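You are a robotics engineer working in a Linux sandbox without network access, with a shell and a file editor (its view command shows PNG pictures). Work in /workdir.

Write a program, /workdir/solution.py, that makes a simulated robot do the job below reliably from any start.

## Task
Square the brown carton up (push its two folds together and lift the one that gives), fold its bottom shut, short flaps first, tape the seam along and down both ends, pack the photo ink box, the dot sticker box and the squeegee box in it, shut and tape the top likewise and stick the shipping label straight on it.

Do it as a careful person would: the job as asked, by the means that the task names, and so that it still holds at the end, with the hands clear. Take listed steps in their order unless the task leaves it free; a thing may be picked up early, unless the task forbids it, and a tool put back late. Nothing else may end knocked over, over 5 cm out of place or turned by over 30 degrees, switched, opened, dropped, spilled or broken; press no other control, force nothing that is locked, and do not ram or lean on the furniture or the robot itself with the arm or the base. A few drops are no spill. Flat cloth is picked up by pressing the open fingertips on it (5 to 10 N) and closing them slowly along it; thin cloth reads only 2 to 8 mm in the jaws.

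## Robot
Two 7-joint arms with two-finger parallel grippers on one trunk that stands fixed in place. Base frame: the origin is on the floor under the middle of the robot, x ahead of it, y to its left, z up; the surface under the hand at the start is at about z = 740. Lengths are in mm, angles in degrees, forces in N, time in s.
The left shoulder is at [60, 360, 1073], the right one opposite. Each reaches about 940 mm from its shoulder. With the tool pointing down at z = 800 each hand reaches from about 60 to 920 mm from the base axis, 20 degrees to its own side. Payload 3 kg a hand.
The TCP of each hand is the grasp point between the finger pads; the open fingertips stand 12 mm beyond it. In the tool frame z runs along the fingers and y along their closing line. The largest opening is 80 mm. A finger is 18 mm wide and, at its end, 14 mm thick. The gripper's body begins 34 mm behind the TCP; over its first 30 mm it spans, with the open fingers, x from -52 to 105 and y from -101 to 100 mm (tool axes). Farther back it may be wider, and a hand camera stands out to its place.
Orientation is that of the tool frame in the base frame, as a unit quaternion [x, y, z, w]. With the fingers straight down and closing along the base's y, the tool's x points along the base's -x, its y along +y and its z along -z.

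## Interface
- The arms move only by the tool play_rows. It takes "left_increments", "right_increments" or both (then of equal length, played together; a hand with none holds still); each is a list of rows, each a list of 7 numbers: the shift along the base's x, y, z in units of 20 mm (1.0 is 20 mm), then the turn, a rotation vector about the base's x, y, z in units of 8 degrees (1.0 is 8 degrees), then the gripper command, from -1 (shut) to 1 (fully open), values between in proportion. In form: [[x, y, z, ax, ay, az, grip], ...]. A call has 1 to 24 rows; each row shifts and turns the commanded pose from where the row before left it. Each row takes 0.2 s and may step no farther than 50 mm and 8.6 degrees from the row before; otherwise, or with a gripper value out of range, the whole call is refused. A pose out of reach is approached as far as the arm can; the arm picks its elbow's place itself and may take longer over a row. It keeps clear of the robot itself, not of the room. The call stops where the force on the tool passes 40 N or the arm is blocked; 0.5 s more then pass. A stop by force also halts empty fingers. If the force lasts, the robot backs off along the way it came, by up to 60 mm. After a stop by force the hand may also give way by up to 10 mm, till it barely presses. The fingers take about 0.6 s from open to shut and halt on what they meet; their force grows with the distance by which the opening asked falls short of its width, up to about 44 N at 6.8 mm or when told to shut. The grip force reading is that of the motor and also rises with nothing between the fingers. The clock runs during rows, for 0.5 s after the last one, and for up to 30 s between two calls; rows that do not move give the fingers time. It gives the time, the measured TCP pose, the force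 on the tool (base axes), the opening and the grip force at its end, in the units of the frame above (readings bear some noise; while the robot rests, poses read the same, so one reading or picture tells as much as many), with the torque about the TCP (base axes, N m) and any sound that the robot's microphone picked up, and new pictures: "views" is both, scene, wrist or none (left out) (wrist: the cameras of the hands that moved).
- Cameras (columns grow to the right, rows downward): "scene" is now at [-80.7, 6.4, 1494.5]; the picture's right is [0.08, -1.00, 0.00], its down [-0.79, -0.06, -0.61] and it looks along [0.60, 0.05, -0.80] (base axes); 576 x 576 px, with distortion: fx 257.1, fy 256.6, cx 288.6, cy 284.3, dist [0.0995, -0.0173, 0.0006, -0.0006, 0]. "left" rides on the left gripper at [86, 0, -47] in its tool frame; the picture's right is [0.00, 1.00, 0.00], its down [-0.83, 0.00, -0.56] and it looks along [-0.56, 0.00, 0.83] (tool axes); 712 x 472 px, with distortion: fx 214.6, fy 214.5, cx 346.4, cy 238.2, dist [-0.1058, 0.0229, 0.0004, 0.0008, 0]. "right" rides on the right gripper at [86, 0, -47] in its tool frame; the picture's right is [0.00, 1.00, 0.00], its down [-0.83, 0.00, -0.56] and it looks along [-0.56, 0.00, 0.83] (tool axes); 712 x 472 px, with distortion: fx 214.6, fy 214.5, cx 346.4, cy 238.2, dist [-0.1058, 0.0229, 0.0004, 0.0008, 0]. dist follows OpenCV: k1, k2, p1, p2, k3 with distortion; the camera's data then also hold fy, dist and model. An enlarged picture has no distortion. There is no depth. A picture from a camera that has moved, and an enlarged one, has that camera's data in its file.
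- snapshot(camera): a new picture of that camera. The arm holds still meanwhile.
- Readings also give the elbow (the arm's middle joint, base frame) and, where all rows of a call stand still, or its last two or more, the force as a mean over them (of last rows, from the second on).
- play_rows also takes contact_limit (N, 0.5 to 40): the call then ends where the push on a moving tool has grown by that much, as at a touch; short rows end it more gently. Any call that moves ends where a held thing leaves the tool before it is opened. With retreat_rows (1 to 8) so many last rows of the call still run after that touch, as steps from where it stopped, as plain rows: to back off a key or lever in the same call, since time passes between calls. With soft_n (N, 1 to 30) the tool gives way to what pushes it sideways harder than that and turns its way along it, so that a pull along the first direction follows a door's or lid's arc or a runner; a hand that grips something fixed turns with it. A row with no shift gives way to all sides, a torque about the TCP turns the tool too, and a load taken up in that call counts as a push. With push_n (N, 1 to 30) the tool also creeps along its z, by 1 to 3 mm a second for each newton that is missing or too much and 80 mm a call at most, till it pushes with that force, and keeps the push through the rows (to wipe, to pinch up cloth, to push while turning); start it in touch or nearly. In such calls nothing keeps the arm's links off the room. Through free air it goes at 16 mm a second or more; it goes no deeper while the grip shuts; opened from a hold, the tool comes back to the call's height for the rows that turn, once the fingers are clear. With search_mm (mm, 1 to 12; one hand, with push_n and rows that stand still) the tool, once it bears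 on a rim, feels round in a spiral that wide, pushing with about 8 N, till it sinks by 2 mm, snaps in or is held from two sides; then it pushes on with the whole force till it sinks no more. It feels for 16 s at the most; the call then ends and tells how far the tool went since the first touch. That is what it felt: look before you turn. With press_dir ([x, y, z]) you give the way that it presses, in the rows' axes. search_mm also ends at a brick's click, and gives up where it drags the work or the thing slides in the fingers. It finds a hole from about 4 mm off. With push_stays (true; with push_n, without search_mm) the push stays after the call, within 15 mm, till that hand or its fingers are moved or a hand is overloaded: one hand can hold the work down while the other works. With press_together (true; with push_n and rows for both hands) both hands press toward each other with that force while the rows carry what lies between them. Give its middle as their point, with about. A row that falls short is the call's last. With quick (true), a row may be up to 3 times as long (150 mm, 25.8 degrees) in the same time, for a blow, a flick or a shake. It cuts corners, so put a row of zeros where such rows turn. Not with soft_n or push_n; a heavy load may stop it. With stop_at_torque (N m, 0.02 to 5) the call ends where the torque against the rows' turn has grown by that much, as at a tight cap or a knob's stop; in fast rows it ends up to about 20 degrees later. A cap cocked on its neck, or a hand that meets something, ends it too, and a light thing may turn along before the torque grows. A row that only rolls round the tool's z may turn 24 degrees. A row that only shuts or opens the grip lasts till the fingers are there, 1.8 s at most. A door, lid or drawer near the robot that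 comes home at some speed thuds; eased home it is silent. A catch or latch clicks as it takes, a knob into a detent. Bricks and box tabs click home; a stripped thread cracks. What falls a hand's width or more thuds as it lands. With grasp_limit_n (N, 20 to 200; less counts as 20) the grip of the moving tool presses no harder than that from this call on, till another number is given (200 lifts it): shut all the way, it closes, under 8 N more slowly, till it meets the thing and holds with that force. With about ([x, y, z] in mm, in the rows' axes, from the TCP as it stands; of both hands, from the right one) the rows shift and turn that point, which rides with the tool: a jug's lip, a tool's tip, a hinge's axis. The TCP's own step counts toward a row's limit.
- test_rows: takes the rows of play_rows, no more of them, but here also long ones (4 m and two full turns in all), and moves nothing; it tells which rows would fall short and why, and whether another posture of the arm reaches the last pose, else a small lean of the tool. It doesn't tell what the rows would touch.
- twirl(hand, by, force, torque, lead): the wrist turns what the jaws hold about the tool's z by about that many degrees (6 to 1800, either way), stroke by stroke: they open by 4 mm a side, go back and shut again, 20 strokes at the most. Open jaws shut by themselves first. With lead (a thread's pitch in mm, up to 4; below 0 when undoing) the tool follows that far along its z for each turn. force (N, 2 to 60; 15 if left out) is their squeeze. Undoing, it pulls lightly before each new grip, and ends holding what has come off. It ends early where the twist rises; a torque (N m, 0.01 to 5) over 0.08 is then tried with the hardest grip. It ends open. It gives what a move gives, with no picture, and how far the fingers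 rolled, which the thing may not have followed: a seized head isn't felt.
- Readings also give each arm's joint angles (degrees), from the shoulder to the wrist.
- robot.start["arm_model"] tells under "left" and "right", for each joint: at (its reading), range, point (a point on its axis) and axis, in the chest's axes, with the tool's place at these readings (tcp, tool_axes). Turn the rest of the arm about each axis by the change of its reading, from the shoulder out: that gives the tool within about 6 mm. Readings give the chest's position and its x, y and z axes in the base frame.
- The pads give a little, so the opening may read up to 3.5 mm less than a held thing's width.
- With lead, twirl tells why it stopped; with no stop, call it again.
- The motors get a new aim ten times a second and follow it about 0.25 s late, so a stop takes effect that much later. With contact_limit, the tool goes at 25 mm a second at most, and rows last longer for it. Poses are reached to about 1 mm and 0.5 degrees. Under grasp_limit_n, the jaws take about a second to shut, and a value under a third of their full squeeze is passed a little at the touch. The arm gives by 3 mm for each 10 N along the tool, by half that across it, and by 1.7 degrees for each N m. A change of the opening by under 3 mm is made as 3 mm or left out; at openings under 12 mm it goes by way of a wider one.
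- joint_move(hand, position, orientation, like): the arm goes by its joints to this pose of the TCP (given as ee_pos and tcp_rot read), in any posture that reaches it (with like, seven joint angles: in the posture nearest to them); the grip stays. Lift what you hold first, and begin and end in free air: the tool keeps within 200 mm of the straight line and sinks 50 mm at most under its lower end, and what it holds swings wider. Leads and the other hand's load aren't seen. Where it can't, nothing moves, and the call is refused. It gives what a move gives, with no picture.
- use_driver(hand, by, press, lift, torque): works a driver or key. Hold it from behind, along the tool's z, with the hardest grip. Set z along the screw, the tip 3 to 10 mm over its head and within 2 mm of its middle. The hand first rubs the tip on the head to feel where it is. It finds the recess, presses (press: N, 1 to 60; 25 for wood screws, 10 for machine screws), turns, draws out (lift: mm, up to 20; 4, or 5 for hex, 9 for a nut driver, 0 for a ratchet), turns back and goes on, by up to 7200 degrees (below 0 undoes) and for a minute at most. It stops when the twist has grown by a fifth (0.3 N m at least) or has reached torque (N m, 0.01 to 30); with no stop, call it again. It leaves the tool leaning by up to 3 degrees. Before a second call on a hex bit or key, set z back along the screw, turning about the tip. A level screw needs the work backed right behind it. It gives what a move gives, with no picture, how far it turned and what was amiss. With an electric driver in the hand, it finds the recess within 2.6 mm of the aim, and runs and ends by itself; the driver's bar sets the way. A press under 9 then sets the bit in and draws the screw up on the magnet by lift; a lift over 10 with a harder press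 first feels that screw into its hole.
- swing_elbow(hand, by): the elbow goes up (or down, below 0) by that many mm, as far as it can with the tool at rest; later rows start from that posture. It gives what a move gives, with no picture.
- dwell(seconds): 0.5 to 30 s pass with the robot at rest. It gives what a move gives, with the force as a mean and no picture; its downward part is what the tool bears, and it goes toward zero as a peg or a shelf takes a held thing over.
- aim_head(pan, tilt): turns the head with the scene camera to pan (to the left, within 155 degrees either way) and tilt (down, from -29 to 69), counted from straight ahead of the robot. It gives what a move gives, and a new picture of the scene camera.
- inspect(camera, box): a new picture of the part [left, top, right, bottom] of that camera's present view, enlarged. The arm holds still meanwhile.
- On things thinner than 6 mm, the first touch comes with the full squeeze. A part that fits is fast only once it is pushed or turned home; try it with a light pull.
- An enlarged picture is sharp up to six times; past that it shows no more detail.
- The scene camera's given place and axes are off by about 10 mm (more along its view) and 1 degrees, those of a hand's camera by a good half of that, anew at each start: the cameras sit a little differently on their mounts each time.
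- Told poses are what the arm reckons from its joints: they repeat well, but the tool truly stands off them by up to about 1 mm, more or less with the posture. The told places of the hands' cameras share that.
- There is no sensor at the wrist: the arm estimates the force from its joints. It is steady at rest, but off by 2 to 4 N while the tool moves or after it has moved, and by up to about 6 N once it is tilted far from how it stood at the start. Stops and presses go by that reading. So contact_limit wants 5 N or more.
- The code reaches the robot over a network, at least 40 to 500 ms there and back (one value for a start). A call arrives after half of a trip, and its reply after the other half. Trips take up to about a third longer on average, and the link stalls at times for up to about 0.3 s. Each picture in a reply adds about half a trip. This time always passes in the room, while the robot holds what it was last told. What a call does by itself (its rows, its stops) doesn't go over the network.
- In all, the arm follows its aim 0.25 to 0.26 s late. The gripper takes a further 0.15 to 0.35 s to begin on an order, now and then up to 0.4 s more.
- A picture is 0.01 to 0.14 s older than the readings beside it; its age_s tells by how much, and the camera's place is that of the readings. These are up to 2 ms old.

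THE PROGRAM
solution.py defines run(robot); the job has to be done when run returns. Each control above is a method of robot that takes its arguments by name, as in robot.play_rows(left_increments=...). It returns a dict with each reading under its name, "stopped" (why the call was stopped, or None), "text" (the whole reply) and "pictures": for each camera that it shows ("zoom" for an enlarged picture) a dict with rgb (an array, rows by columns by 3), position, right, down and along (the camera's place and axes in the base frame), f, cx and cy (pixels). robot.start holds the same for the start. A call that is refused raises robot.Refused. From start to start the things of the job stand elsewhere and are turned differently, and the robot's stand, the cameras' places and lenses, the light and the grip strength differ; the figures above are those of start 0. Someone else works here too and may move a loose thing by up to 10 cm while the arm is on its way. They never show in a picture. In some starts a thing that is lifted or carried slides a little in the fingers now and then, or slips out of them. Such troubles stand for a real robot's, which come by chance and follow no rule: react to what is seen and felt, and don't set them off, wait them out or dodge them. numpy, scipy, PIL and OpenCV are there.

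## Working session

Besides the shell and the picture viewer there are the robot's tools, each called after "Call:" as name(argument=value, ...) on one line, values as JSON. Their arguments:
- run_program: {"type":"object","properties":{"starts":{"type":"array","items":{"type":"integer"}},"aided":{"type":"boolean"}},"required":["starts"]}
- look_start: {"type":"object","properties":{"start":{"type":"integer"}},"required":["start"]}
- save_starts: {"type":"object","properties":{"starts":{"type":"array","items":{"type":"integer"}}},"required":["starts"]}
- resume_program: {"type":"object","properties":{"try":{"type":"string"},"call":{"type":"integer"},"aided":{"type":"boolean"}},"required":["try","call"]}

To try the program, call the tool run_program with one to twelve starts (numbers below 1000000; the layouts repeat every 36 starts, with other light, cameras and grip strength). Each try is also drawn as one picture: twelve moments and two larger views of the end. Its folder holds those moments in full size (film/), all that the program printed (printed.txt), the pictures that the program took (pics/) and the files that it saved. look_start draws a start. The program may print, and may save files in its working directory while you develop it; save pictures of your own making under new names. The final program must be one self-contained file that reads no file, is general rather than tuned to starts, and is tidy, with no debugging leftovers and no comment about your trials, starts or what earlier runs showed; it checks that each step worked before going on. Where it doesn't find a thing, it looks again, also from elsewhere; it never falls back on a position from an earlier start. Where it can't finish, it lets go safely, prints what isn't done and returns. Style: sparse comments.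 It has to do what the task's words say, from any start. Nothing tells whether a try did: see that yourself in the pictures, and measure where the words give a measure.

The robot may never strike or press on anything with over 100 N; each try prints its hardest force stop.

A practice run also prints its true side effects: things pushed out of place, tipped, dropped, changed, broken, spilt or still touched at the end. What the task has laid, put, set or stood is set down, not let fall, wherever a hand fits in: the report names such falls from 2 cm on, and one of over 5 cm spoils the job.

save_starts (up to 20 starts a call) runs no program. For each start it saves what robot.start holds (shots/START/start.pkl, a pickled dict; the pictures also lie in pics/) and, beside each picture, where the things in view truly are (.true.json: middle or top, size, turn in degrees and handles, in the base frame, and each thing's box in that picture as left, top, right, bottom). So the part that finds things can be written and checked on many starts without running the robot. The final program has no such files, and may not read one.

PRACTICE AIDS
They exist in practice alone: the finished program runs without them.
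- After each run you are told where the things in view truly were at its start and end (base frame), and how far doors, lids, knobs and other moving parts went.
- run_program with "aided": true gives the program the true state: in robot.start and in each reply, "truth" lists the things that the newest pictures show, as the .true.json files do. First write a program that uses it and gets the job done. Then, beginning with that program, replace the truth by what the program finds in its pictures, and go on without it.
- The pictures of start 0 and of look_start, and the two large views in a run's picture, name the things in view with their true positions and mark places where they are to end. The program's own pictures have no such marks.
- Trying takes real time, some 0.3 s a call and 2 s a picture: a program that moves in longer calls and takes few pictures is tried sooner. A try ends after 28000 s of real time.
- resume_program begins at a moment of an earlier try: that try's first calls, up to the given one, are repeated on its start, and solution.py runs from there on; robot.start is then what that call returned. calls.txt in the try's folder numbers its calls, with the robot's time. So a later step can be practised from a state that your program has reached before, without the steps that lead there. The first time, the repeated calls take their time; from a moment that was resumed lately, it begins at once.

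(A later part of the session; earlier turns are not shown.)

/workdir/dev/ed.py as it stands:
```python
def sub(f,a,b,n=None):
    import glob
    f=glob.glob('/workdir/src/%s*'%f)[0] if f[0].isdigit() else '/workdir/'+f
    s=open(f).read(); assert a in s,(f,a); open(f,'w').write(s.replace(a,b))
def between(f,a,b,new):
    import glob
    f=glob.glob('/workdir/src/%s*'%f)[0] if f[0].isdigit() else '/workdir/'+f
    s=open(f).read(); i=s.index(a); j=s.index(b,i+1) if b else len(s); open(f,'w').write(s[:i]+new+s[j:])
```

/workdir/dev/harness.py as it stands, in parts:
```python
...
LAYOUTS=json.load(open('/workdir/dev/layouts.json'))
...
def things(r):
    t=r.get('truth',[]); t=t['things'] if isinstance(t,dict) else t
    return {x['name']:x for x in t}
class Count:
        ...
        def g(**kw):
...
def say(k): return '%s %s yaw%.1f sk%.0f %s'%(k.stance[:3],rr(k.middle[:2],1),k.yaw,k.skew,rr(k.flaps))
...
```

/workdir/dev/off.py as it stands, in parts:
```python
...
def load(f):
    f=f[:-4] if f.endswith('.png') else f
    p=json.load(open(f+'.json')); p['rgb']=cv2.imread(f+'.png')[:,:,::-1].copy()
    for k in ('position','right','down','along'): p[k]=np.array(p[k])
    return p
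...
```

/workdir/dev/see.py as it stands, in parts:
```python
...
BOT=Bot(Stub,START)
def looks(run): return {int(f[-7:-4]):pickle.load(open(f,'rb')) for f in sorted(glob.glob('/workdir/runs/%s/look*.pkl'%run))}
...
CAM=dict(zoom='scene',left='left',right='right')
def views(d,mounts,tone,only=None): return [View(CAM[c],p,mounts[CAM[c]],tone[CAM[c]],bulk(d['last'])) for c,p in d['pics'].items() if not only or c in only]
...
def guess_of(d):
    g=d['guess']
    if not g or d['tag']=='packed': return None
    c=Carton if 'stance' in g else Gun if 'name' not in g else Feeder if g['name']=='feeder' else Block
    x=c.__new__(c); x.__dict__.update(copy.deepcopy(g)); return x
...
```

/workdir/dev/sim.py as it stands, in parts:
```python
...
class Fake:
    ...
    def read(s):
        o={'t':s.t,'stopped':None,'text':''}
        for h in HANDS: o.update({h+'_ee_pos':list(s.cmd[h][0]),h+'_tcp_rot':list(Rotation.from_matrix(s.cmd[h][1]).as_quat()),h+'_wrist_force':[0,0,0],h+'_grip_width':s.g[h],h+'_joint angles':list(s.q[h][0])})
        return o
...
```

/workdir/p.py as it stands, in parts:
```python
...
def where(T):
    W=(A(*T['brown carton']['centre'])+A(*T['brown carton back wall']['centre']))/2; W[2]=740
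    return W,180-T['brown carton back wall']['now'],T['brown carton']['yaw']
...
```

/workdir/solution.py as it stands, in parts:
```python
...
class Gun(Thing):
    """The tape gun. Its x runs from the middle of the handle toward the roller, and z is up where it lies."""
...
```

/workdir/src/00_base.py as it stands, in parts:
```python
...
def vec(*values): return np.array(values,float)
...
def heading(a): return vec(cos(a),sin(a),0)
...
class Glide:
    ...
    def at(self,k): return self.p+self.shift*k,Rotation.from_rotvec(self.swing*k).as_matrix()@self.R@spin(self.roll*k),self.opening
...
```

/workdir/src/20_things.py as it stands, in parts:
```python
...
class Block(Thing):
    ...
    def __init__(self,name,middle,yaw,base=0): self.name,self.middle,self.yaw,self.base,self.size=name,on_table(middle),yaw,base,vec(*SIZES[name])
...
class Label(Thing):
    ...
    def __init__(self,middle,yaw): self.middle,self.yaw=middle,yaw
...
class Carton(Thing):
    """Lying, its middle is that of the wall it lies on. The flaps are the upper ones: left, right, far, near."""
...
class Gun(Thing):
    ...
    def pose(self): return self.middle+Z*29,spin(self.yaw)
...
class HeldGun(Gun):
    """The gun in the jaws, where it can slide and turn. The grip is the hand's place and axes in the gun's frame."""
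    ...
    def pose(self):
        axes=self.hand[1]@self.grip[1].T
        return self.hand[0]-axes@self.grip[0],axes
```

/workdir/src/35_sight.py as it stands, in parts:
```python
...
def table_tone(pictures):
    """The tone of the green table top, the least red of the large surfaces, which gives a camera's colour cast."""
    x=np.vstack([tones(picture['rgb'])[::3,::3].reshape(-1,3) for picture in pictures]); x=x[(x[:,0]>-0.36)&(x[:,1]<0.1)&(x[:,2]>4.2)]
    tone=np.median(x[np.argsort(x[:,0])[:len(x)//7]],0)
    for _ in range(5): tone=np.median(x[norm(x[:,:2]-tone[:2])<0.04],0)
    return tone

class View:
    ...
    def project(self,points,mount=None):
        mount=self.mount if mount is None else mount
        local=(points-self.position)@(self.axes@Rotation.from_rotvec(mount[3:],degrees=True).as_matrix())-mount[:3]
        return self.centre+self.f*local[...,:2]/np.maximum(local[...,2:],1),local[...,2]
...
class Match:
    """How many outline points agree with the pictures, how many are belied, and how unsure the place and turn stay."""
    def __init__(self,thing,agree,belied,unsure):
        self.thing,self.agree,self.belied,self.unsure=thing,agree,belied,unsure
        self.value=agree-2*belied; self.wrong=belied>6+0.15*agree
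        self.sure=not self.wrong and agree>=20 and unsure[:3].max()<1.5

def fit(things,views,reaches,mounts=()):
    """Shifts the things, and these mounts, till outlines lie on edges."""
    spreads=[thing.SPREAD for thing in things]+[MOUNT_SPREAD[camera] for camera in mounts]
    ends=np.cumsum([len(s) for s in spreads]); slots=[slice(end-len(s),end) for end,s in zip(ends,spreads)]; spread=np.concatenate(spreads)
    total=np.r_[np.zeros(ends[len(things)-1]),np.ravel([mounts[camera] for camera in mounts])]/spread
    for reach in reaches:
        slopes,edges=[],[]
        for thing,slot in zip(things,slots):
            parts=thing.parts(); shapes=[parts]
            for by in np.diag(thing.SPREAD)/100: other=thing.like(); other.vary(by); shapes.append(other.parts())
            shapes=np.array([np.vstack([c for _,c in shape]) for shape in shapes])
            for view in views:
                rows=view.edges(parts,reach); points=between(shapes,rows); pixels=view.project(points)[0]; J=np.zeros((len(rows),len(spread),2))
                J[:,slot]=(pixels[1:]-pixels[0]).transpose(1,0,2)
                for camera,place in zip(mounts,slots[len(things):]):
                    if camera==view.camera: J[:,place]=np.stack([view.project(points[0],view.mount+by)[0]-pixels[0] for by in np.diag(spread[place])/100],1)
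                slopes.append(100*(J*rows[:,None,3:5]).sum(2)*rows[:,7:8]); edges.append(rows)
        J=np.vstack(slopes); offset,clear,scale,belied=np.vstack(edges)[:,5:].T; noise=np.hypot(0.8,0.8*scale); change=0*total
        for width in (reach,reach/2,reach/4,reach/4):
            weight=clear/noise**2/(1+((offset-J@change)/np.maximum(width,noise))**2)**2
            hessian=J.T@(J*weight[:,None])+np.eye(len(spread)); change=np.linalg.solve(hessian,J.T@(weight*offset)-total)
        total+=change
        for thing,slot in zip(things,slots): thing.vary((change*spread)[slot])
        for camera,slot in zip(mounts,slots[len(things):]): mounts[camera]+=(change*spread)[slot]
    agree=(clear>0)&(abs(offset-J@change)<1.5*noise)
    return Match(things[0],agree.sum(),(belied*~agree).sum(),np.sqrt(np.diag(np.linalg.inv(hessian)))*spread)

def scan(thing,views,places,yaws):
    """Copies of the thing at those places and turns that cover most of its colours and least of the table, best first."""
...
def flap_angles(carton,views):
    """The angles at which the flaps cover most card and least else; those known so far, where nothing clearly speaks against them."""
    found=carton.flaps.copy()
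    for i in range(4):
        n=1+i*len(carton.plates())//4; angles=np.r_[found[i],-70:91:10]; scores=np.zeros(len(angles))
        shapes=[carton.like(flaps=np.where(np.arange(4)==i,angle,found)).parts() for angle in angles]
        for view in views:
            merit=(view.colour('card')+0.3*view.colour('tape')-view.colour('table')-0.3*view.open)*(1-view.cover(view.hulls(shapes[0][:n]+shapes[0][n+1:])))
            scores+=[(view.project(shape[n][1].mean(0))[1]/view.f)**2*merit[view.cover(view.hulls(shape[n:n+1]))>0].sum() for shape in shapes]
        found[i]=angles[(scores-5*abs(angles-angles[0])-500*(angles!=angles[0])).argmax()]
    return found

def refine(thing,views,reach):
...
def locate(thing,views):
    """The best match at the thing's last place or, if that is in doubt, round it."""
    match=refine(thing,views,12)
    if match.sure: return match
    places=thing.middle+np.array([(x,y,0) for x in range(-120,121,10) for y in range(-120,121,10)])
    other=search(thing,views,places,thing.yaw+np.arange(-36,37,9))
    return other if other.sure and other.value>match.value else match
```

```bash
cd /workdir && export OMP_NUM_THREADS=1 OPENBLAS_NUM_THREADS=1 && python3 - <<'E'
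exec(open('/workdir/dev/see.py').read())
run='067_start20'; L=looks(run); S=[d for d in L.values() if d['tag'] in('aside','aside gun','survey')]
tone={CAM[c]:table_tone([d['pics'][c] for d in S if c in d['pics']]) for c in CAM}; mounts={c:np.zeros(6) for c in MOUNT_SPREAD}
V=views(S[0],mounts,tone); corner=vec(*LAYOUTS[20]['corner']); U,W=heading(-45),heading(45)
area=lambda u1,v1,st:np.array([corner+U*u+W*v for u in range(20,u1,st) for v in range(20,v1,st)])
for c in scan(Carton(corner,0),V[:1],area(600,400,15),np.arange(-135,45,6)): m=refine(c,V[:1],16); print(say(c),'->',say(m.thing),m.agree,m.belied)
print(LAYOUTS[20]['carton'])
E
```

```text
lyi [583.3, -246.0] yaw-57.0 sk2 [0, 0, 0, 0] -> lyi [603.0, -243.2] yaw-44.7 sk2 [0, 0, 0, 0] 83 35.0
lyi [583.3, -267.3] yaw-39.0 sk2 [0, 0, 0, 0] -> lyi [603.0, -243.2] yaw-44.7 sk2 [0, 0, 0, 0] 83 35.0
lyi [668.2, -267.3] yaw-135.0 sk2 [0, 0, 0, 0] -> lyi [665.3, -270.2] yaw-133.5 sk2 [0, 0, 0, 0] 22 1.0
lyi [604.5, -246.0] yaw-39.0 sk2 [0, 0, 0, 0] -> lyi [603.0, -243.2] yaw-44.7 sk2 [0, 0, 0, 0] 83 35.0
[622.0, -246.0, -43.0]
```

```bash
cd /workdir && export OMP_NUM_THREADS=1 OPENBLAS_NUM_THREADS=1 && python3 - <<'E'
exec(open('dev/ed.py').read())
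sub('35',"    for i in range(4):\n        n=1+i","    for i in range(2*(found[2:].max()>45),4):\n        n=1+i")
sub('35',"    def __init__(self,thing,agree,belied,unsure):","    def __init__(self,thing,points,agree,belied,unsure):")
sub('35',"agree>=20 and unsure","agree>=max(20,points/5) and unsure")
sub('35',"Match(things[0],agree.sum()","Match(things[0],len(agree),agree.sum()")
E
cat > /tmp/s.py <<'E'
exec(open('/workdir/dev/see.py').read())
def ratio(V,P):
    out=[]
    for v in V:
        px,dep=v.project(P); t=v.at(v.tones,px); o=v.at(v.open,px).min(1)>0.9
        out.append(np.where(o,np.median(t[...,0]-t[...,1],1),np.nan))
    return out
np.set_printoptions(precision=2)
for run in ['064_start5','068_start56','068_start10','067_start18']:
    L=looks(run); m,tone=pickle.load(open('/workdir/runs/%s/cal.pkl'%run,'rb'))
    for n,d in L.items():
        if 'check_tape' in d['tag'] and run!='068_start10':
            V=views(d,m,tone); k=locate(guess_of(d),V).thing; print(run,n,k.stance)
            for v,e in zip(V[1:],(1,-1)):
                zs=np.arange(-6,-100,-6)
                for w in ((-10,0,10),(-50,-42,42,50)): print(' ',v.camera,(100*ratio([v],np.array([[k.at(108*e,c,z) for c in w] for z in zs]))[0]).round().astype(int))
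            xs=np.arange(-100,101,20)
            for v in V[:2]:
                for w in ((-12,-8,8,12),(-50,-42,42,50)): print('  top',v.camera,np.nan_to_num(100*ratio([v],np.array([[k.at(x,c) for c in w] for x in xs]))[0]).round().astype(int))
        if d['tag']=='held gun':
            BOT.last=d['last']; M=refine(HeldGun(BOT.pose('right'),Gun.GRIP),views(d,m,tone),10); g=M.thing.grip
            print('held',M.agree,M.belied,M.sure,M.unsure,g[0],np.degrees(Rotation.from_matrix(g[1]@Gun.GRIP[1].T).as_rotvec()))
E
python3 /tmp/s.py 2>&1| sed 's/  */ /g'; grep -h "held gun" runs/064_start5/dev.txt runs/068_start56/dev.txt runs/068_start10/dev.txt runs/067_start18/dev.txt
```

```text
held 61 0.0 True [0.3 0.74 0.44] [34.35 0. -0.76] [0. 0.66 0. ]
064_start5 188 inverted
 left [126 120 124 125 123 125 128 127 127 107 69 68 69 67 67 67]
 left [63 63 65 66 67 67 67 66 66 66 66 67 67 68 66 65]
 right [118 118 118 118 117 119 119 119 120 92 62 60 61 60 59 59]
 right [59 60 61 61 61 61 61 60 61 61 61 60 59 60 59 59]
 top scene [126 126 126 125 121 121 119 118 118 117 0]
 top scene [54 58 57 58 59 59 60 60 0 0 0]
 top left [ 94 104 107 108 111 114 117 122 125 130 129]
 top left [38 56 57 58 59 59 60 61 60 61 69]
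held 82 0.0 True [0.28 0.67 0.35] [30.7 0. -2.36] [ 0. -0.35 0. ]
064_start5 413 upright
 left [116 118 114 112 113 112 115 120 121 118 115 120 117 113 118 127]
 left [60 61 64 64 63 63 64 64 64 64 64 64 64 64 63 43]
 right [116 116 117 117 118 118 119 121 123 124 123 122 123 119 118 122]
 right [59 62 61 61 60 61 61 60 60 61 61 60 60 59 58 49]
 top scene [127 125 124 126 125 124 126 125 123 122 0]
 top scene [56 58 58 57 56 57 56 56 56 56 0]
 top left [ 90 102 106 110 113 116 119 121 121 120 110]
 top left [38 57 57 57 56 56 56 56 56 56 67]
held 79 0.0 True [0.27 0.24 0.14] [32. 0. 0.67] [ 0. -0.74 0. ]
068_start56 206 inverted
 left [135 132 132 134 130 137 133 130 128 99 65 63 62 63 62 61]
 left [59 60 62 61 63 64 62 62 61 62 63 60 63 64 62 61]
 right [121 120 117 120 117 118 120 117 117 103 60 60 59 59 58 57]
 right [56 57 59 60 59 60 60 59 59 59 59 59 58 58 58 57]
 top scene [125 127 127 124 122 121 119 119 120 119 0]
 top scene [55 56 58 59 58 60 60 60 61 0 0]
 top left [ 86 98 101 102 105 107 109 112 116 120 120]
 top left [46 53 54 55 55 56 57 58 59 57 57]
held 91 0.0 True [0.28 0.21 0.12] [30.54 0. 1. ] [0. 0.48 0. ]
068_start56 435 upright
 left [118 118 114 114 111 110 107 113 112 115 112 109 111 106 113 114]
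 left [58 61 60 60 61 61 62 61 62 62 61 62 61 62 60 44]
 right [113 114 115 114 117 117 117 119 125 124 125 119 120 120 118 120]
 right [57 59 59 60 60 59 60 60 59 60 59 59 58 58 58 52]
 top scene [126 125 126 123 124 126 123 123 122 123 0]
 top scene [56 59 59 58 58 57 56 58 56 57 0]
 top left [ 80 92 96 98 104 106 111 116 116 118 114]
 top left [67 55 56 56 55 54 54 55 55 55 60]
held 65 0.0 True [0.35 0.75 0.45] [36.83 0. -1.16] [0. 0.23 0. ]
held 68 0.0 True [0.28 0.8 0.46] [35.03 0. -1.74] [ 0. -0.81 0. ]
067_start18 176 inverted
 left [114 105 112 107 102 98 100 102 107 84 66 68 64 66 63 63]
 left [61 62 64 65 66 65 64 66 66 67 68 65 65 65 63 67]
 right [123 122 121 122 123 123 126 121 126 98 63 61 62 62 60 59]
 right [58 62 63 63 62 61 61 61 61 60 60 61 61 62 62 60]
 top scene [120 121 121 122 121 123 122 122 121 121 0]
 top scene [54 59 59 58 58 58 58 58 59 0 0]
 top left [ 85 103 108 108 115 117 117 117 118 115 107]
 top left [63 58 57 57 57 56 58 57 58 58 63]
   held gun handle [-33.4, 0.1, -1.6] centre [60.1, 17.4, -1.7] angle -0.0
   held gun handle [-29.3, -0.2, -1.1] centre [64.1, 17.6, -1.3] angle -0.2
   held gun handle [-31.4, 0.2, 0.8] centre [62.0, 17.9, -1.8] angle -1.6
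   held gun handle [-29.9, -0.3, -0.4] centre [63.6, 17.1, -0.7] angle -0.2
   held gun handle [-35.2, 0.8, -0.6] centre [58.3, 17.8, -1.7] angle -0.6
   held gun handle [-34.7, 0.8, -0.5] centre [58.9, 17.3, -0.7] angle -0.1
```

```bash
cd /workdir; wc -l src/*.py dev/*.py; cat src/00_base.py src/10_arm.py
```

```text
    88 src/00_base.py
   241 src/10_arm.py
   102 src/20_things.py
    93 src/30_poses.py
   183 src/35_sight.py
   133 src/40_job.py
    77 src/50_tape.py
   154 src/60_pack.py
    28 src/70_label.py
     2 src/90_run.py
   112 dev/bik.py
     4 dev/build.py
    77 dev/cam.py
    27 dev/col.py
     8 dev/ed.py
    35 dev/fake.py
   140 dev/harness.py
    37 dev/kin.py
     7 dev/lg.py
    70 dev/lib0.py
    15 dev/looks.py
    14 dev/mont.py
    58 dev/off.py
    79 dev/plan.py
    82 dev/see.py
    84 dev/sim.py
    27 dev/x_lim.py
    26 dev/x_open.py
  2003 total
"""Squares up a flat carton, tapes its bottom, packs it, tapes its top and labels it."""
import copy
import itertools
import cv2
import numpy as np
from scipy.spatial.transform import Rotation

TABLE=740.0
HANDS=('left','right')
OTHER={'left':'right','right':'left'}
SIDE={'left':1,'right':-1}
Z=np.array([0.0,0.0,1.0])

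class Trouble(Exception):
    """A step did not go as planned."""

def vec(*values): return np.array(values,float)
def norm(v,axis=-1): return np.linalg.norm(v,axis=axis)
def unit(v): return np.asarray(v,float)/norm(v)
def sin(a): return np.sin(np.radians(a))
def cos(a): return np.cos(np.radians(a))
def heading(a): return vec(cos(a),sin(a),0)
def bearing(v): return float(np.degrees(np.arctan2(v[1],v[0])))
def wrap(a,period=360): return (a+period/2)%period-period/2
def turn(axis,angle): return Rotation.from_rotvec(unit(axis)*np.radians(angle)).as_matrix()
def spin(a): return np.array([[cos(a),-sin(a),0],[sin(a),cos(a),0],[0,0,1]])
def on_table(p): return vec(p[0],p[1],TABLE)

def frame(z,x):
    z=unit(z); x=unit(x-z*np.dot(x,z))
    return np.column_stack([x,np.cross(z,x),z])

def lean(toward,angle,camera_low=True):
    """Fingers down and tipped toward a level direction, closing across it."""
    x=toward*cos(angle)+Z*sin(angle)
    return frame(toward*sin(angle)-Z*cos(angle),-x if camera_low else x)

def tip(point,R,opening=0):
    """The pose whose lowest fingertip corner is level with the point."""
    return point-12*R[:,2]+Z*(9*abs(R[2,0])+(opening/2+14)*abs(R[2,1])),R,opening

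def shifted(pose,by,opening=None): return pose[0]+by,pose[1],pose[2] if opening is None else opening

def ease(n):
    k=np.arange(n); speed=np.minimum(1,np.minimum((k+1)/2,(n-k-0.5)/2.5))
    return np.cumsum(speed)/speed.sum()

class Glide:
    """A straight move; the tool's z swings the short way and the tool rolls about it."""
    def __init__(self,a,b,long_way=False):
        self.p,self.R,self.shift,self.opening=a[0],a[1],b[0]-a[0],b[2]
        axis=np.cross(a[1][:,2],b[1][:,2])
        self.swing=axis/(norm(axis)+1e-12)*np.arctan2(norm(axis),a[1][:,2]@b[1][:,2])
        self.roll=bearing((Rotation.from_rotvec(self.swing).as_matrix()@a[1]).T@b[1][:,0])
        if long_way: self.roll-=360*np.sign(self.roll)
    def at(self,k): return self.p+self.shift*k,Rotation.from_rotvec(self.swing*k).as_matrix()@self.R@spin(self.roll*k),self.opening
    def steps(self,mm,degrees): return max(norm(self.shift)/mm,np.hypot(self.roll,np.degrees(norm(self.swing)))/degrees)

class Box:
    SIGNS=np.array(list(itertools.product((-1,1),repeat=3)))
    def __init__(self,middle,axes,half): self.middle,self.axes,self.half=middle,axes,np.asarray(half,float)
    def corners(self): return self.middle+(Box.SIGNS*self.half)@self.axes.T
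    def distance(self,points):
        q=abs((points-self.middle)@self.axes)-self.half
        return norm(np.maximum(q,0))+np.minimum(q.max(-1),0)

def disc(middle,radius,half): return np.array([middle+radius*heading(a)+Z*z for a in range(0,360,15) for z in (-half,half)])

def shell(low,high,pitch):
    axes=[np.linspace(a,b,int((b-a)/pitch)+2) for a,b in zip(low,high)]
    points=np.stack(np.meshgrid(*axes),-1).reshape(-1,3)
    return points[((points==low)|(points==high)).any(1)]

FINGER=shell((-9,0,-37),(9,1,12),7)
PALM=np.vstack([shell((-21,-101,-100),(21,101,-35),12),shell((-31,-45,-110),(31,45,-70),15),shell((-52,-15,-85),(-30,15,-48),10),
                shell((75,-14,-85),(105,14,-56),10),shell((21,-6,-80),(75,6,-62),12),
                [44*heading(a)-Z*z for a in range(0,360,20) for z in range(110,230,15)]])

def hand_points(pose):
    finger=FINGER.copy(); finger[:,1]=pose[2]/2+finger[:,1]*np.interp(finger[:,2],[-37,12],[25,14])
    return pose[0]+np.vstack([finger,finger*(1,-1,1),PALM])@pose[1].T

def clearance(poses,boxes):
    points=np.vstack([hand_points(pose) for pose in poses]); gap=40
    for box in boxes:
        near=points[abs((points-box.middle)@box.axes[:,2])<box.half[2]+gap]
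        gap=box.distance(near).min(initial=gap)
    return gap

class Arm:
    """Kinematics of one arm for many postures at once, with balls for its bulk."""
    RADII=vec(*[60]*8,35,35,60,60,46,46,46,26,26,26,26,20,20,26,26,50,25)
    BENDS=np.vstack([np.zeros(7),np.random.default_rng(0).uniform(-1,1,(40,7))*(60,50,60,30,60,50,30)])
    CORES=np.r_[RADII[:-4],12,12,RADII[-2:]]
    EMPTY=np.array([(0,0,-150)]*2)
    def __init__(self,model,chest,side):
        self.side=side; self.zero=np.array(model['at']); self.low,self.high=(np.array(model['range'])+(5.0,-5.0)).T
        self.points=np.array(model['point'])+chest; self.axes=np.array([unit(a) for a in model['axis']])
        self.tcp=np.array(model['tcp'])+chest; self.tool=Rotation.from_matrix(np.array(model['tool_axes']).T).as_matrix()
        self.load=Arm.EMPTY
        self.cross=[np.cross(np.eye(3),a) for a in self.axes]
        self.seeds=self.low+(self.high-self.low)*np.random.default_rng(0).uniform(0.12,0.88,(90,7))
    def forward(self,q):
        n=len(q); R=np.tile(np.eye(3),(n,1,1)); t=np.zeros((n,3)); points,axes=np.empty((2,n,7,3))
        angle=(q-self.zero)[:,:,None,None]; s,c=sin(angle),1-cos(angle)
        for i,K in enumerate(self.cross):
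            points[:,i]=R@self.points[i]+t; axes[:,i]=R@self.axes[i]
            R=R+R@(s[:,i]*K+c[:,i]*(K@K)); t=points[:,i]-R@self.points[i]
        return R@self.tcp+t,R@self.tool,points,axes
    def solve(self,pose,q,rounds):
        """Least joint motion toward a pose; a joint at its end stays there."""
        for k in range(rounds+1):
            state=p,R,points,axes=self.forward(q)
            miss=np.hstack([(pose[0]-p)/1000,Rotation.from_matrix(pose[1]@R.transpose(0,2,1)).as_rotvec()])
            if k==rounds: return q,norm(miss*[1000,1000,1000,300,300,300]),state
            J=np.concatenate([np.cross(axes,p[:,None]-points)/1000,axes],2)
            for _ in range(2):
                change=(J@np.linalg.solve(J.transpose(0,2,1)@J+1e-5*np.eye(6),miss[...,None]))[...,0]
                stuck=np.where(change>0,q>=self.high,q<=self.low); J[stuck]=0
                if not stuck.any(): break
            q=np.clip(q+np.degrees(change*np.minimum(1,0.4/(abs(change).max(1,keepdims=True)+1e-9))),self.low,self.high)
    def postures(self,pose,q):
        kept=[]; seeds=np.vstack([q,self.seeds])
        for rounds in (22,8):
            found,miss,_=self.solve(pose,seeds,rounds)
            for x in found[(miss<2)&(abs(found[:,[0,2]]).max(1)<140)]:
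                if not kept or abs(x-kept).max(1).min()>7: kept.append(x)
            if not kept: break
            seeds=np.repeat(kept,3,0); seeds+=np.random.default_rng(0).normal(0,16,seeds.shape)
        return np.array(kept).reshape(-1,7)
    def balls(self,state):
        p,R,P,W=state; W=W*np.where(np.arange(7)%2,1,-self.side)[:,None]
        C=[P[:,2]-k*W[:,2] for k in (220,150,80)]+[P[:,3]+k*W[:,3] for k in (-60,0,60)]+[P[:,4]-k*W[:,4] for k in (300,220)]
        C+=[P[:,4]-k*W[:,4]-75*W[:,5] for k in (150,80)]+[P[:,5]+k*W[:,5] for k in (-70,10)]+[P[:,6]-k*W[:,6] for k in (160,95,30)]
        C+=[p+R@vec(0,y,-70) for y in (-75,-25,25,75)]+[p+R@vec(90,0,-68),p+R@vec(-35,0,-68),p+R@vec(0,28,-12),p+R@vec(0,-28,-12)]+[p+R@x for x in self.load]
        return np.stack(C,1)
    def comfort(self,q,state):
        """Degrees left to the joint limits; less where the shoulder is wound up, the arm stretched or the elbow near the table or the head's post."""
        elbow=state[2][:,3]; stretch=norm(state[2][:,5]-state[2][:,1]); limits=4+np.minimum(q-self.low,self.high-q).min(1)
        return np.min([limits,8+(135-abs(q[:,[0,2]]).max(1))/2,720-stretch,q[:,3]-20,(elbow[:,2]-930)/5,(norm(elbow[:,:2]-(-110,0))-160)/3],0)
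    def spare(self,pose):
        """How much farther the wrist could reach."""
        way=pose[0]-210*pose[1][:,2]-self.points[1]; axial=way@pose[1][:,2]
        return 720-np.hypot(axial,np.sqrt(way@way-axial**2)-88)
    def follow(self,poses,q):
        score=np.full(len(q),30.0); trace=[]
        for pose in poses:
            was=q; q,miss,state=self.solve(pose,q,3); trace.append(self.balls(state))
            score=np.min([score,self.comfort(q,state),np.where(miss>3,-50,99),(50-abs(q-was).max(1))/2],0)
        return q,score,np.stack(trace,1)

def apart(a,b):
    """Score for the gap between two arms' ball traces."""
    a,b,radii=a[...,:-4,:],b[...,:-4,:],Arm.RADII[:-4]
    square=(a*a).sum(-1)[...,None]+(b*b).sum(-1)[...,None,:]-2*a@np.swapaxes(b,-1,-2)
    return ((np.sqrt(abs(square))-radii[:,None]-radii).min((-3,-2,-1))-10)/1.5

def dense(steps,held):
    """Closely spaced poses of both hands along steps, each a dict of poses by hand."""
    path={h:[steps[0].get(h,held[h])] for h in HANDS}
    for step in steps[1:]:
        glides={h:Glide(path[h][-1],step.get(h,path[h][-1])) for h in HANDS}
        n=int(max(g.steps(40,10) for g in glides.values()))+1
        for h,g in glides.items(): path[h]+=[g.at(k/n) for k in range(1,n+1)]
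    return path

class Way:
    """One arm's way to the start of a path: a glide or joint moves, and the postures these end in."""
    def __init__(self,glide,postures,cost,score,transit):
        self.glide,self.postures,self.cost,self.score,self.transit=glide,postures,cost,score,transit
        self.trace=self.end=None

class Plan:
    def __init__(self,score,value,rise,entry,ways,order):
        self.score,self.value,self.rise,self.entry,self.ways,self.order=score,value,rise,entry,ways,order
        self.elbow_room=apart(ways['left'].trace,ways['right'].trace)

class Bot:
    """Moves the two arms by absolute poses (place, axes, opening)."""
    def __init__(self,robot,start):
        self.robot,self.last=robot,robot.start
        self.arm={h:Arm(start['arm_model'][h],np.array(start['chest position']),SIDE[h]) for h in HANDS}
        self.aim={h:self.pose(h) for h in HANDS}
        self.room=[]; self.heard=''
    def pose(self,h): return np.array(self.last[h+'_ee_pos']),Rotation.from_quat(self.last[h+'_tcp_rot']).as_matrix(),self.width(h)
    def width(self,h): return self.last[h+'_grip_width']
    def force(self,h): return np.array(self.last[h+'_wrist_force'])
    def squeeze(self,left): return (self.force('left')-self.force('right'))@left/2
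    def torque(self,h): return np.array(self.last[h+'_torque'])
    def joints(self,h): return np.array(self.last[h+'_joint angles'])
    def balls(self,h): return self.arm[h].balls(self.arm[h].forward(self.joints(h)[None]))[0]

    def play(self,steps,**options):
        """One row for each step. Returns whether a touch, where one is asked for, ended the move."""
        rows={h:[] for h in steps[0]}
        for step in steps:
            for h,(p,R,opening) in step.items():
                twist=Rotation.from_matrix(R@self.aim[h][1].T).as_rotvec(degrees=True)
                rows[h].append(np.r_[(p-self.aim[h][0])/20,twist/8,np.clip(opening/40-1,-1,1)].tolist()); self.aim[h]=p,R,opening
        for i in range(0,len(steps),24):
            try:
                self.last=self.robot.play_rows(**{h+'_increments':rows[h][i:i+24] for h in rows},**options)
                self.heard+=str(self.last.get('heard',''))
                fault=self.last['stopped'] or next((str(v) for k,v in self.last.items() if 'out of reach' in k),None)
                touched='contact_limit' in options and bool(self.last['stopped']) and 'left the tool' not in fault
            except self.robot.Refused as refusal: fault,touched=str(refusal),False
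            if fault:
                for h in rows: self.aim[h]=self.pose(h)[:2]+self.aim[h][2:]
                if touched: return True
                raise Trouble(fault)
        return False
    def sweep(self,glides,step=45,swing=8.4,hold=0,**options):
        need=max(g.steps(step,swing) for g in glides.values()); n=1 if need*step<=6 else 3
        while np.diff(np.r_[0,ease(n)]).max()*need>1: n+=1
        return self.play([{h:g.at(k) for h,g in glides.items()} for k in np.r_[ease(n),np.ones(hold)]],**options)
    def go(self,poses,**options): return self.sweep({h:Glide(self.aim[h],pose) for h,pose in poses.items()},**options)
    def settle(self,poses,**options):
        """The same, and later moves make up for what the unloaded arms fell short by."""
        self.go(poses,hold=1,**options)
        for h in poses: self.aim[h]=self.pose(h)[:2]+self.aim[h][2:]
    def grip(self,h,opening,**options): self.go({h:shifted(self.aim[h],0,opening)},hold=2,**options)

    def raised(self,h,pose,ceiling):
        lowest=np.r_[hand_points(pose)[:,2],pose[0][2]+self.arm[h].load@pose[1][2]-Arm.RADII[-2:]].min()
        if lowest>=ceiling: return pose
        pose=shifted(pose,Z*(ceiling-lowest)); inward=unit((self.arm[h].points[1]-pose[0])*(1,1,0))
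        return shifted(pose,inward*max(0,25-self.arm[h].spare(pose))*1.2)
    def free(self,trace):
        """Score for the gap between ball traces and the room."""
        gap=(trace[...,:15,2]-Arm.RADII[:15]-TABLE).min((-2,-1))
        for box in self.room: gap=np.minimum(gap,(box.distance(trace)-Arm.CORES).min((-2,-1)))
        return gap/1.5
    def passable(self,trace,ceiling,slack):
        dip=(trace[...,2]-Arm.RADII)[...,6:].min((-2,-1))-ceiling
        return np.minimum(self.free(trace)+slack,40+dip)
    def ways(self,h,rise,entry,ceiling):
        arm=self.arm[h]; q=self.joints(h)[None]
        if entry is None: return [Way(None,q,0,30,self.balls(h)[None].repeat(11,0))]
        up=Glide(self.aim[h],rise); q=arm.follow([up.at(k) for k in np.linspace(0,1,6)],q)[0]; out=[]
        slack=max(0,20-arm.comfort(q,arm.forward(q))[0]); fade=np.linspace(1,0,11)
        for long_way in (False,True):
            glide=Glide(rise,entry,long_way); n=10*(int(glide.steps(40,10)/10)+1)
            if abs(glide.roll)<300:
                end,score,trace=arm.follow([glide.at(k/n) for k in range(n+1)],q); trace=trace[0,::n//10]
                out.append(Way(glide,end,long_way,min(score[0]+min(slack,15)*(score[0]>0),self.passable(trace,ceiling,slack)),trace))
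        ends=arm.postures(entry,q); stops=np.vstack([ends,arm.postures(rise,q)[::2]])
        for end in ends:
            middle=(q+end)/2
            for vias in (middle,np.vstack([middle+Arm.BENDS,stops])):
                lines=end+(q-end)*fade[:,None]+(vias-middle)[:,None]*(1-abs(2*fade-1))[:,None]; state=arm.forward(lines.reshape(-1,7))
                traces=arm.balls(state).reshape(len(vias),11,-1,3); comfort=arm.comfort(lines.reshape(-1,7),state).reshape(-1,11)
                scores=np.minimum((comfort+slack*fade).min(1),self.passable(traces,ceiling,slack))
                wander=norm(state[0].reshape(-1,11,1,3)-np.linspace(rise[0],entry[0],11)).min(2).max(1)
                costs=2+np.maximum(wander-100,0)/25+norm(vias-q)/80+norm(vias-end)/80; i=(np.minimum(scores,18)-costs).argmax()
                if scores[i]>min(comfort[0,-1],15)-2 and wander[i]<130: break
            out.append(Way(None,lines[i,[5,10] if i else [10]],costs[i],scores[i],traces[i]))
        return out
    def options(self,h,ways,poses):
        ends,scores,traces=self.arm[h].follow(poses,np.array([way.postures[-1] for way in ways]))
        for way,end,score,trace in zip(ways,ends,np.minimum(scores,self.free(traces)),traces):
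            way.end,way.score,way.trace=end,min(way.score,score),trace
        return ways
    def best_trace(self,h,poses):
        """Score and ball trace of the arm's best posture for a path, from wherever."""
        starts=self.arm[h].postures(poses[0],self.joints(h))
        if not len(starts): return -50,None
        _,scores,traces=self.arm[h].follow(poses,starts); scores=np.minimum(scores,self.free(traces))
        return scores.max(),traces[scores.argmax()]
    def plan(self,steps,ceiling,later=None):
        """Picks postures for the hands in the first step that last through all steps.

        The hands get there above the ceiling. Later steps are those that the left arm
        goes on to without a break, while the right one starts anew."""
        rise={h:self.raised(h,self.aim[h],ceiling) for h in steps[0]}
        entry={h:self.raised(h,steps[0][h],ceiling) for h in steps[0]}
        path=dense([entry]+steps,self.aim)
        ways={h:self.options(h,self.ways(h,rise.get(h),entry.get(h),ceiling),path[h]) for h in HANDS}
        if later:
            path=dense(later,{h:path[h][-1] for h in HANDS}); right=self.best_trace('right',path['right'])[1]
            _,scores,traces=self.arm['left'].follow(path['left'],np.array([way.end for way in ways['left']]))
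            if right is not None: scores=np.minimum(scores,apart(traces,right))
            for way,score in zip(ways['left'],np.minimum(scores,self.free(traces))): way.score=min(way.score,score)
        best=None; shortlist=[sorted(ways[h],key=lambda way:way.cost-min(way.score,20))[:12] for h in HANDS]
        for a,b in itertools.product(*shortlist):
            if best and min(a.score,b.score,20)-a.cost-b.cost<=best.value: continue
            orders=[(min(apart(a.transit,b.transit[:1]),apart(a.transit[-1:],b.transit),20),HANDS),
                    (min(apart(a.transit[:1],b.transit),apart(a.transit,b.transit[-1:]),20),HANDS[::-1])]
            if a.glide and b.glide: orders.insert(0,(min(apart(a.transit,b.transit),20),None))
            passing,order=max(orders,key=lambda o:o[0])
            score=min(a.score,b.score,passing,apart(a.trace,b.trace)); value=score-a.cost-b.cost
            if not best or value>best.value: best=Plan(score,value,rise,entry,dict(left=a,right=b),order)
        return best
    def enter(self,plan):
        """Takes the hands over the ceiling to above the first step of a plan."""
        if plan is None or plan.score<0: raise Trouble('no posture fits the move')
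        if any(norm(plan.rise[h][0]-self.aim[h][0])>1 for h in plan.rise): self.go(plan.rise)
        if plan.order is None: self.sweep({h:plan.ways[h].glide for h in HANDS})
        for h in plan.order or ():
            if plan.ways[h].glide: self.sweep({h:plan.ways[h].glide})
            elif h in plan.entry:
                for posture in plan.ways[h].postures: self.swing(h,posture)
    def swing(self,h,posture,splits=2):
        """A joint move, in parts where the tool would stray far from the straight line or the robot finds no way."""
        q=self.joints(h); p,R=self.arm[h].forward(np.array([q,(q+posture)/2,posture]))[:2]
        whole=not splits or norm(p[1]-(p[0]+p[2])/2)<140
        if whole:
            try: self.last=self.robot.joint_move(hand=h,position=p[2].tolist(),orientation=Rotation.from_matrix(R[2]).as_quat().tolist(),like=posture.tolist())
            except self.robot.Refused as refusal:
                if not splits: raise Trouble(str(refusal)) from None
                whole=False
        if not whole: self.swing(h,(q+posture)/2,splits-1); self.swing(h,posture,splits-1)
        self.aim[h]=self.pose(h)[:2]+self.aim[h][2:]
        if self.last['stopped']: raise Trouble(self.last['stopped'])
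    def best(self,choices,ceiling,good=10):
        """Plans (steps, note) pairs in turn until one is good; returns the best plan and its note."""
        plans=[]
        for steps,note in choices:
            plans.append((self.plan(steps,ceiling),note))
            if plans[-1][0].score>=good: break
        return max(plans,key=lambda x:x[0].score,default=(None,None))
    def spare(self,steps): return min(self.arm[h].spare(pose) for step in steps for h,pose in step.items())
    def approach(self,steps,ceiling,later=None):
        """Takes the hands to above the first step; if that is a tight fit, by way of their places aside."""
        plan=self.plan(steps,ceiling,later); empty={h:ASIDE[h] for h in steps[0] if self.aim[h][2]>0}
        if plan.score<min(6,plan.elbow_room) and empty:
            detour=self.plan([empty],ceiling)
            if detour.score>plan.score: self.enter(detour); plan=self.plan(steps,ceiling,later)
        self.enter(plan)
    def ready(self,steps,ceiling): self.approach(steps,ceiling); self.go(steps[0])
```

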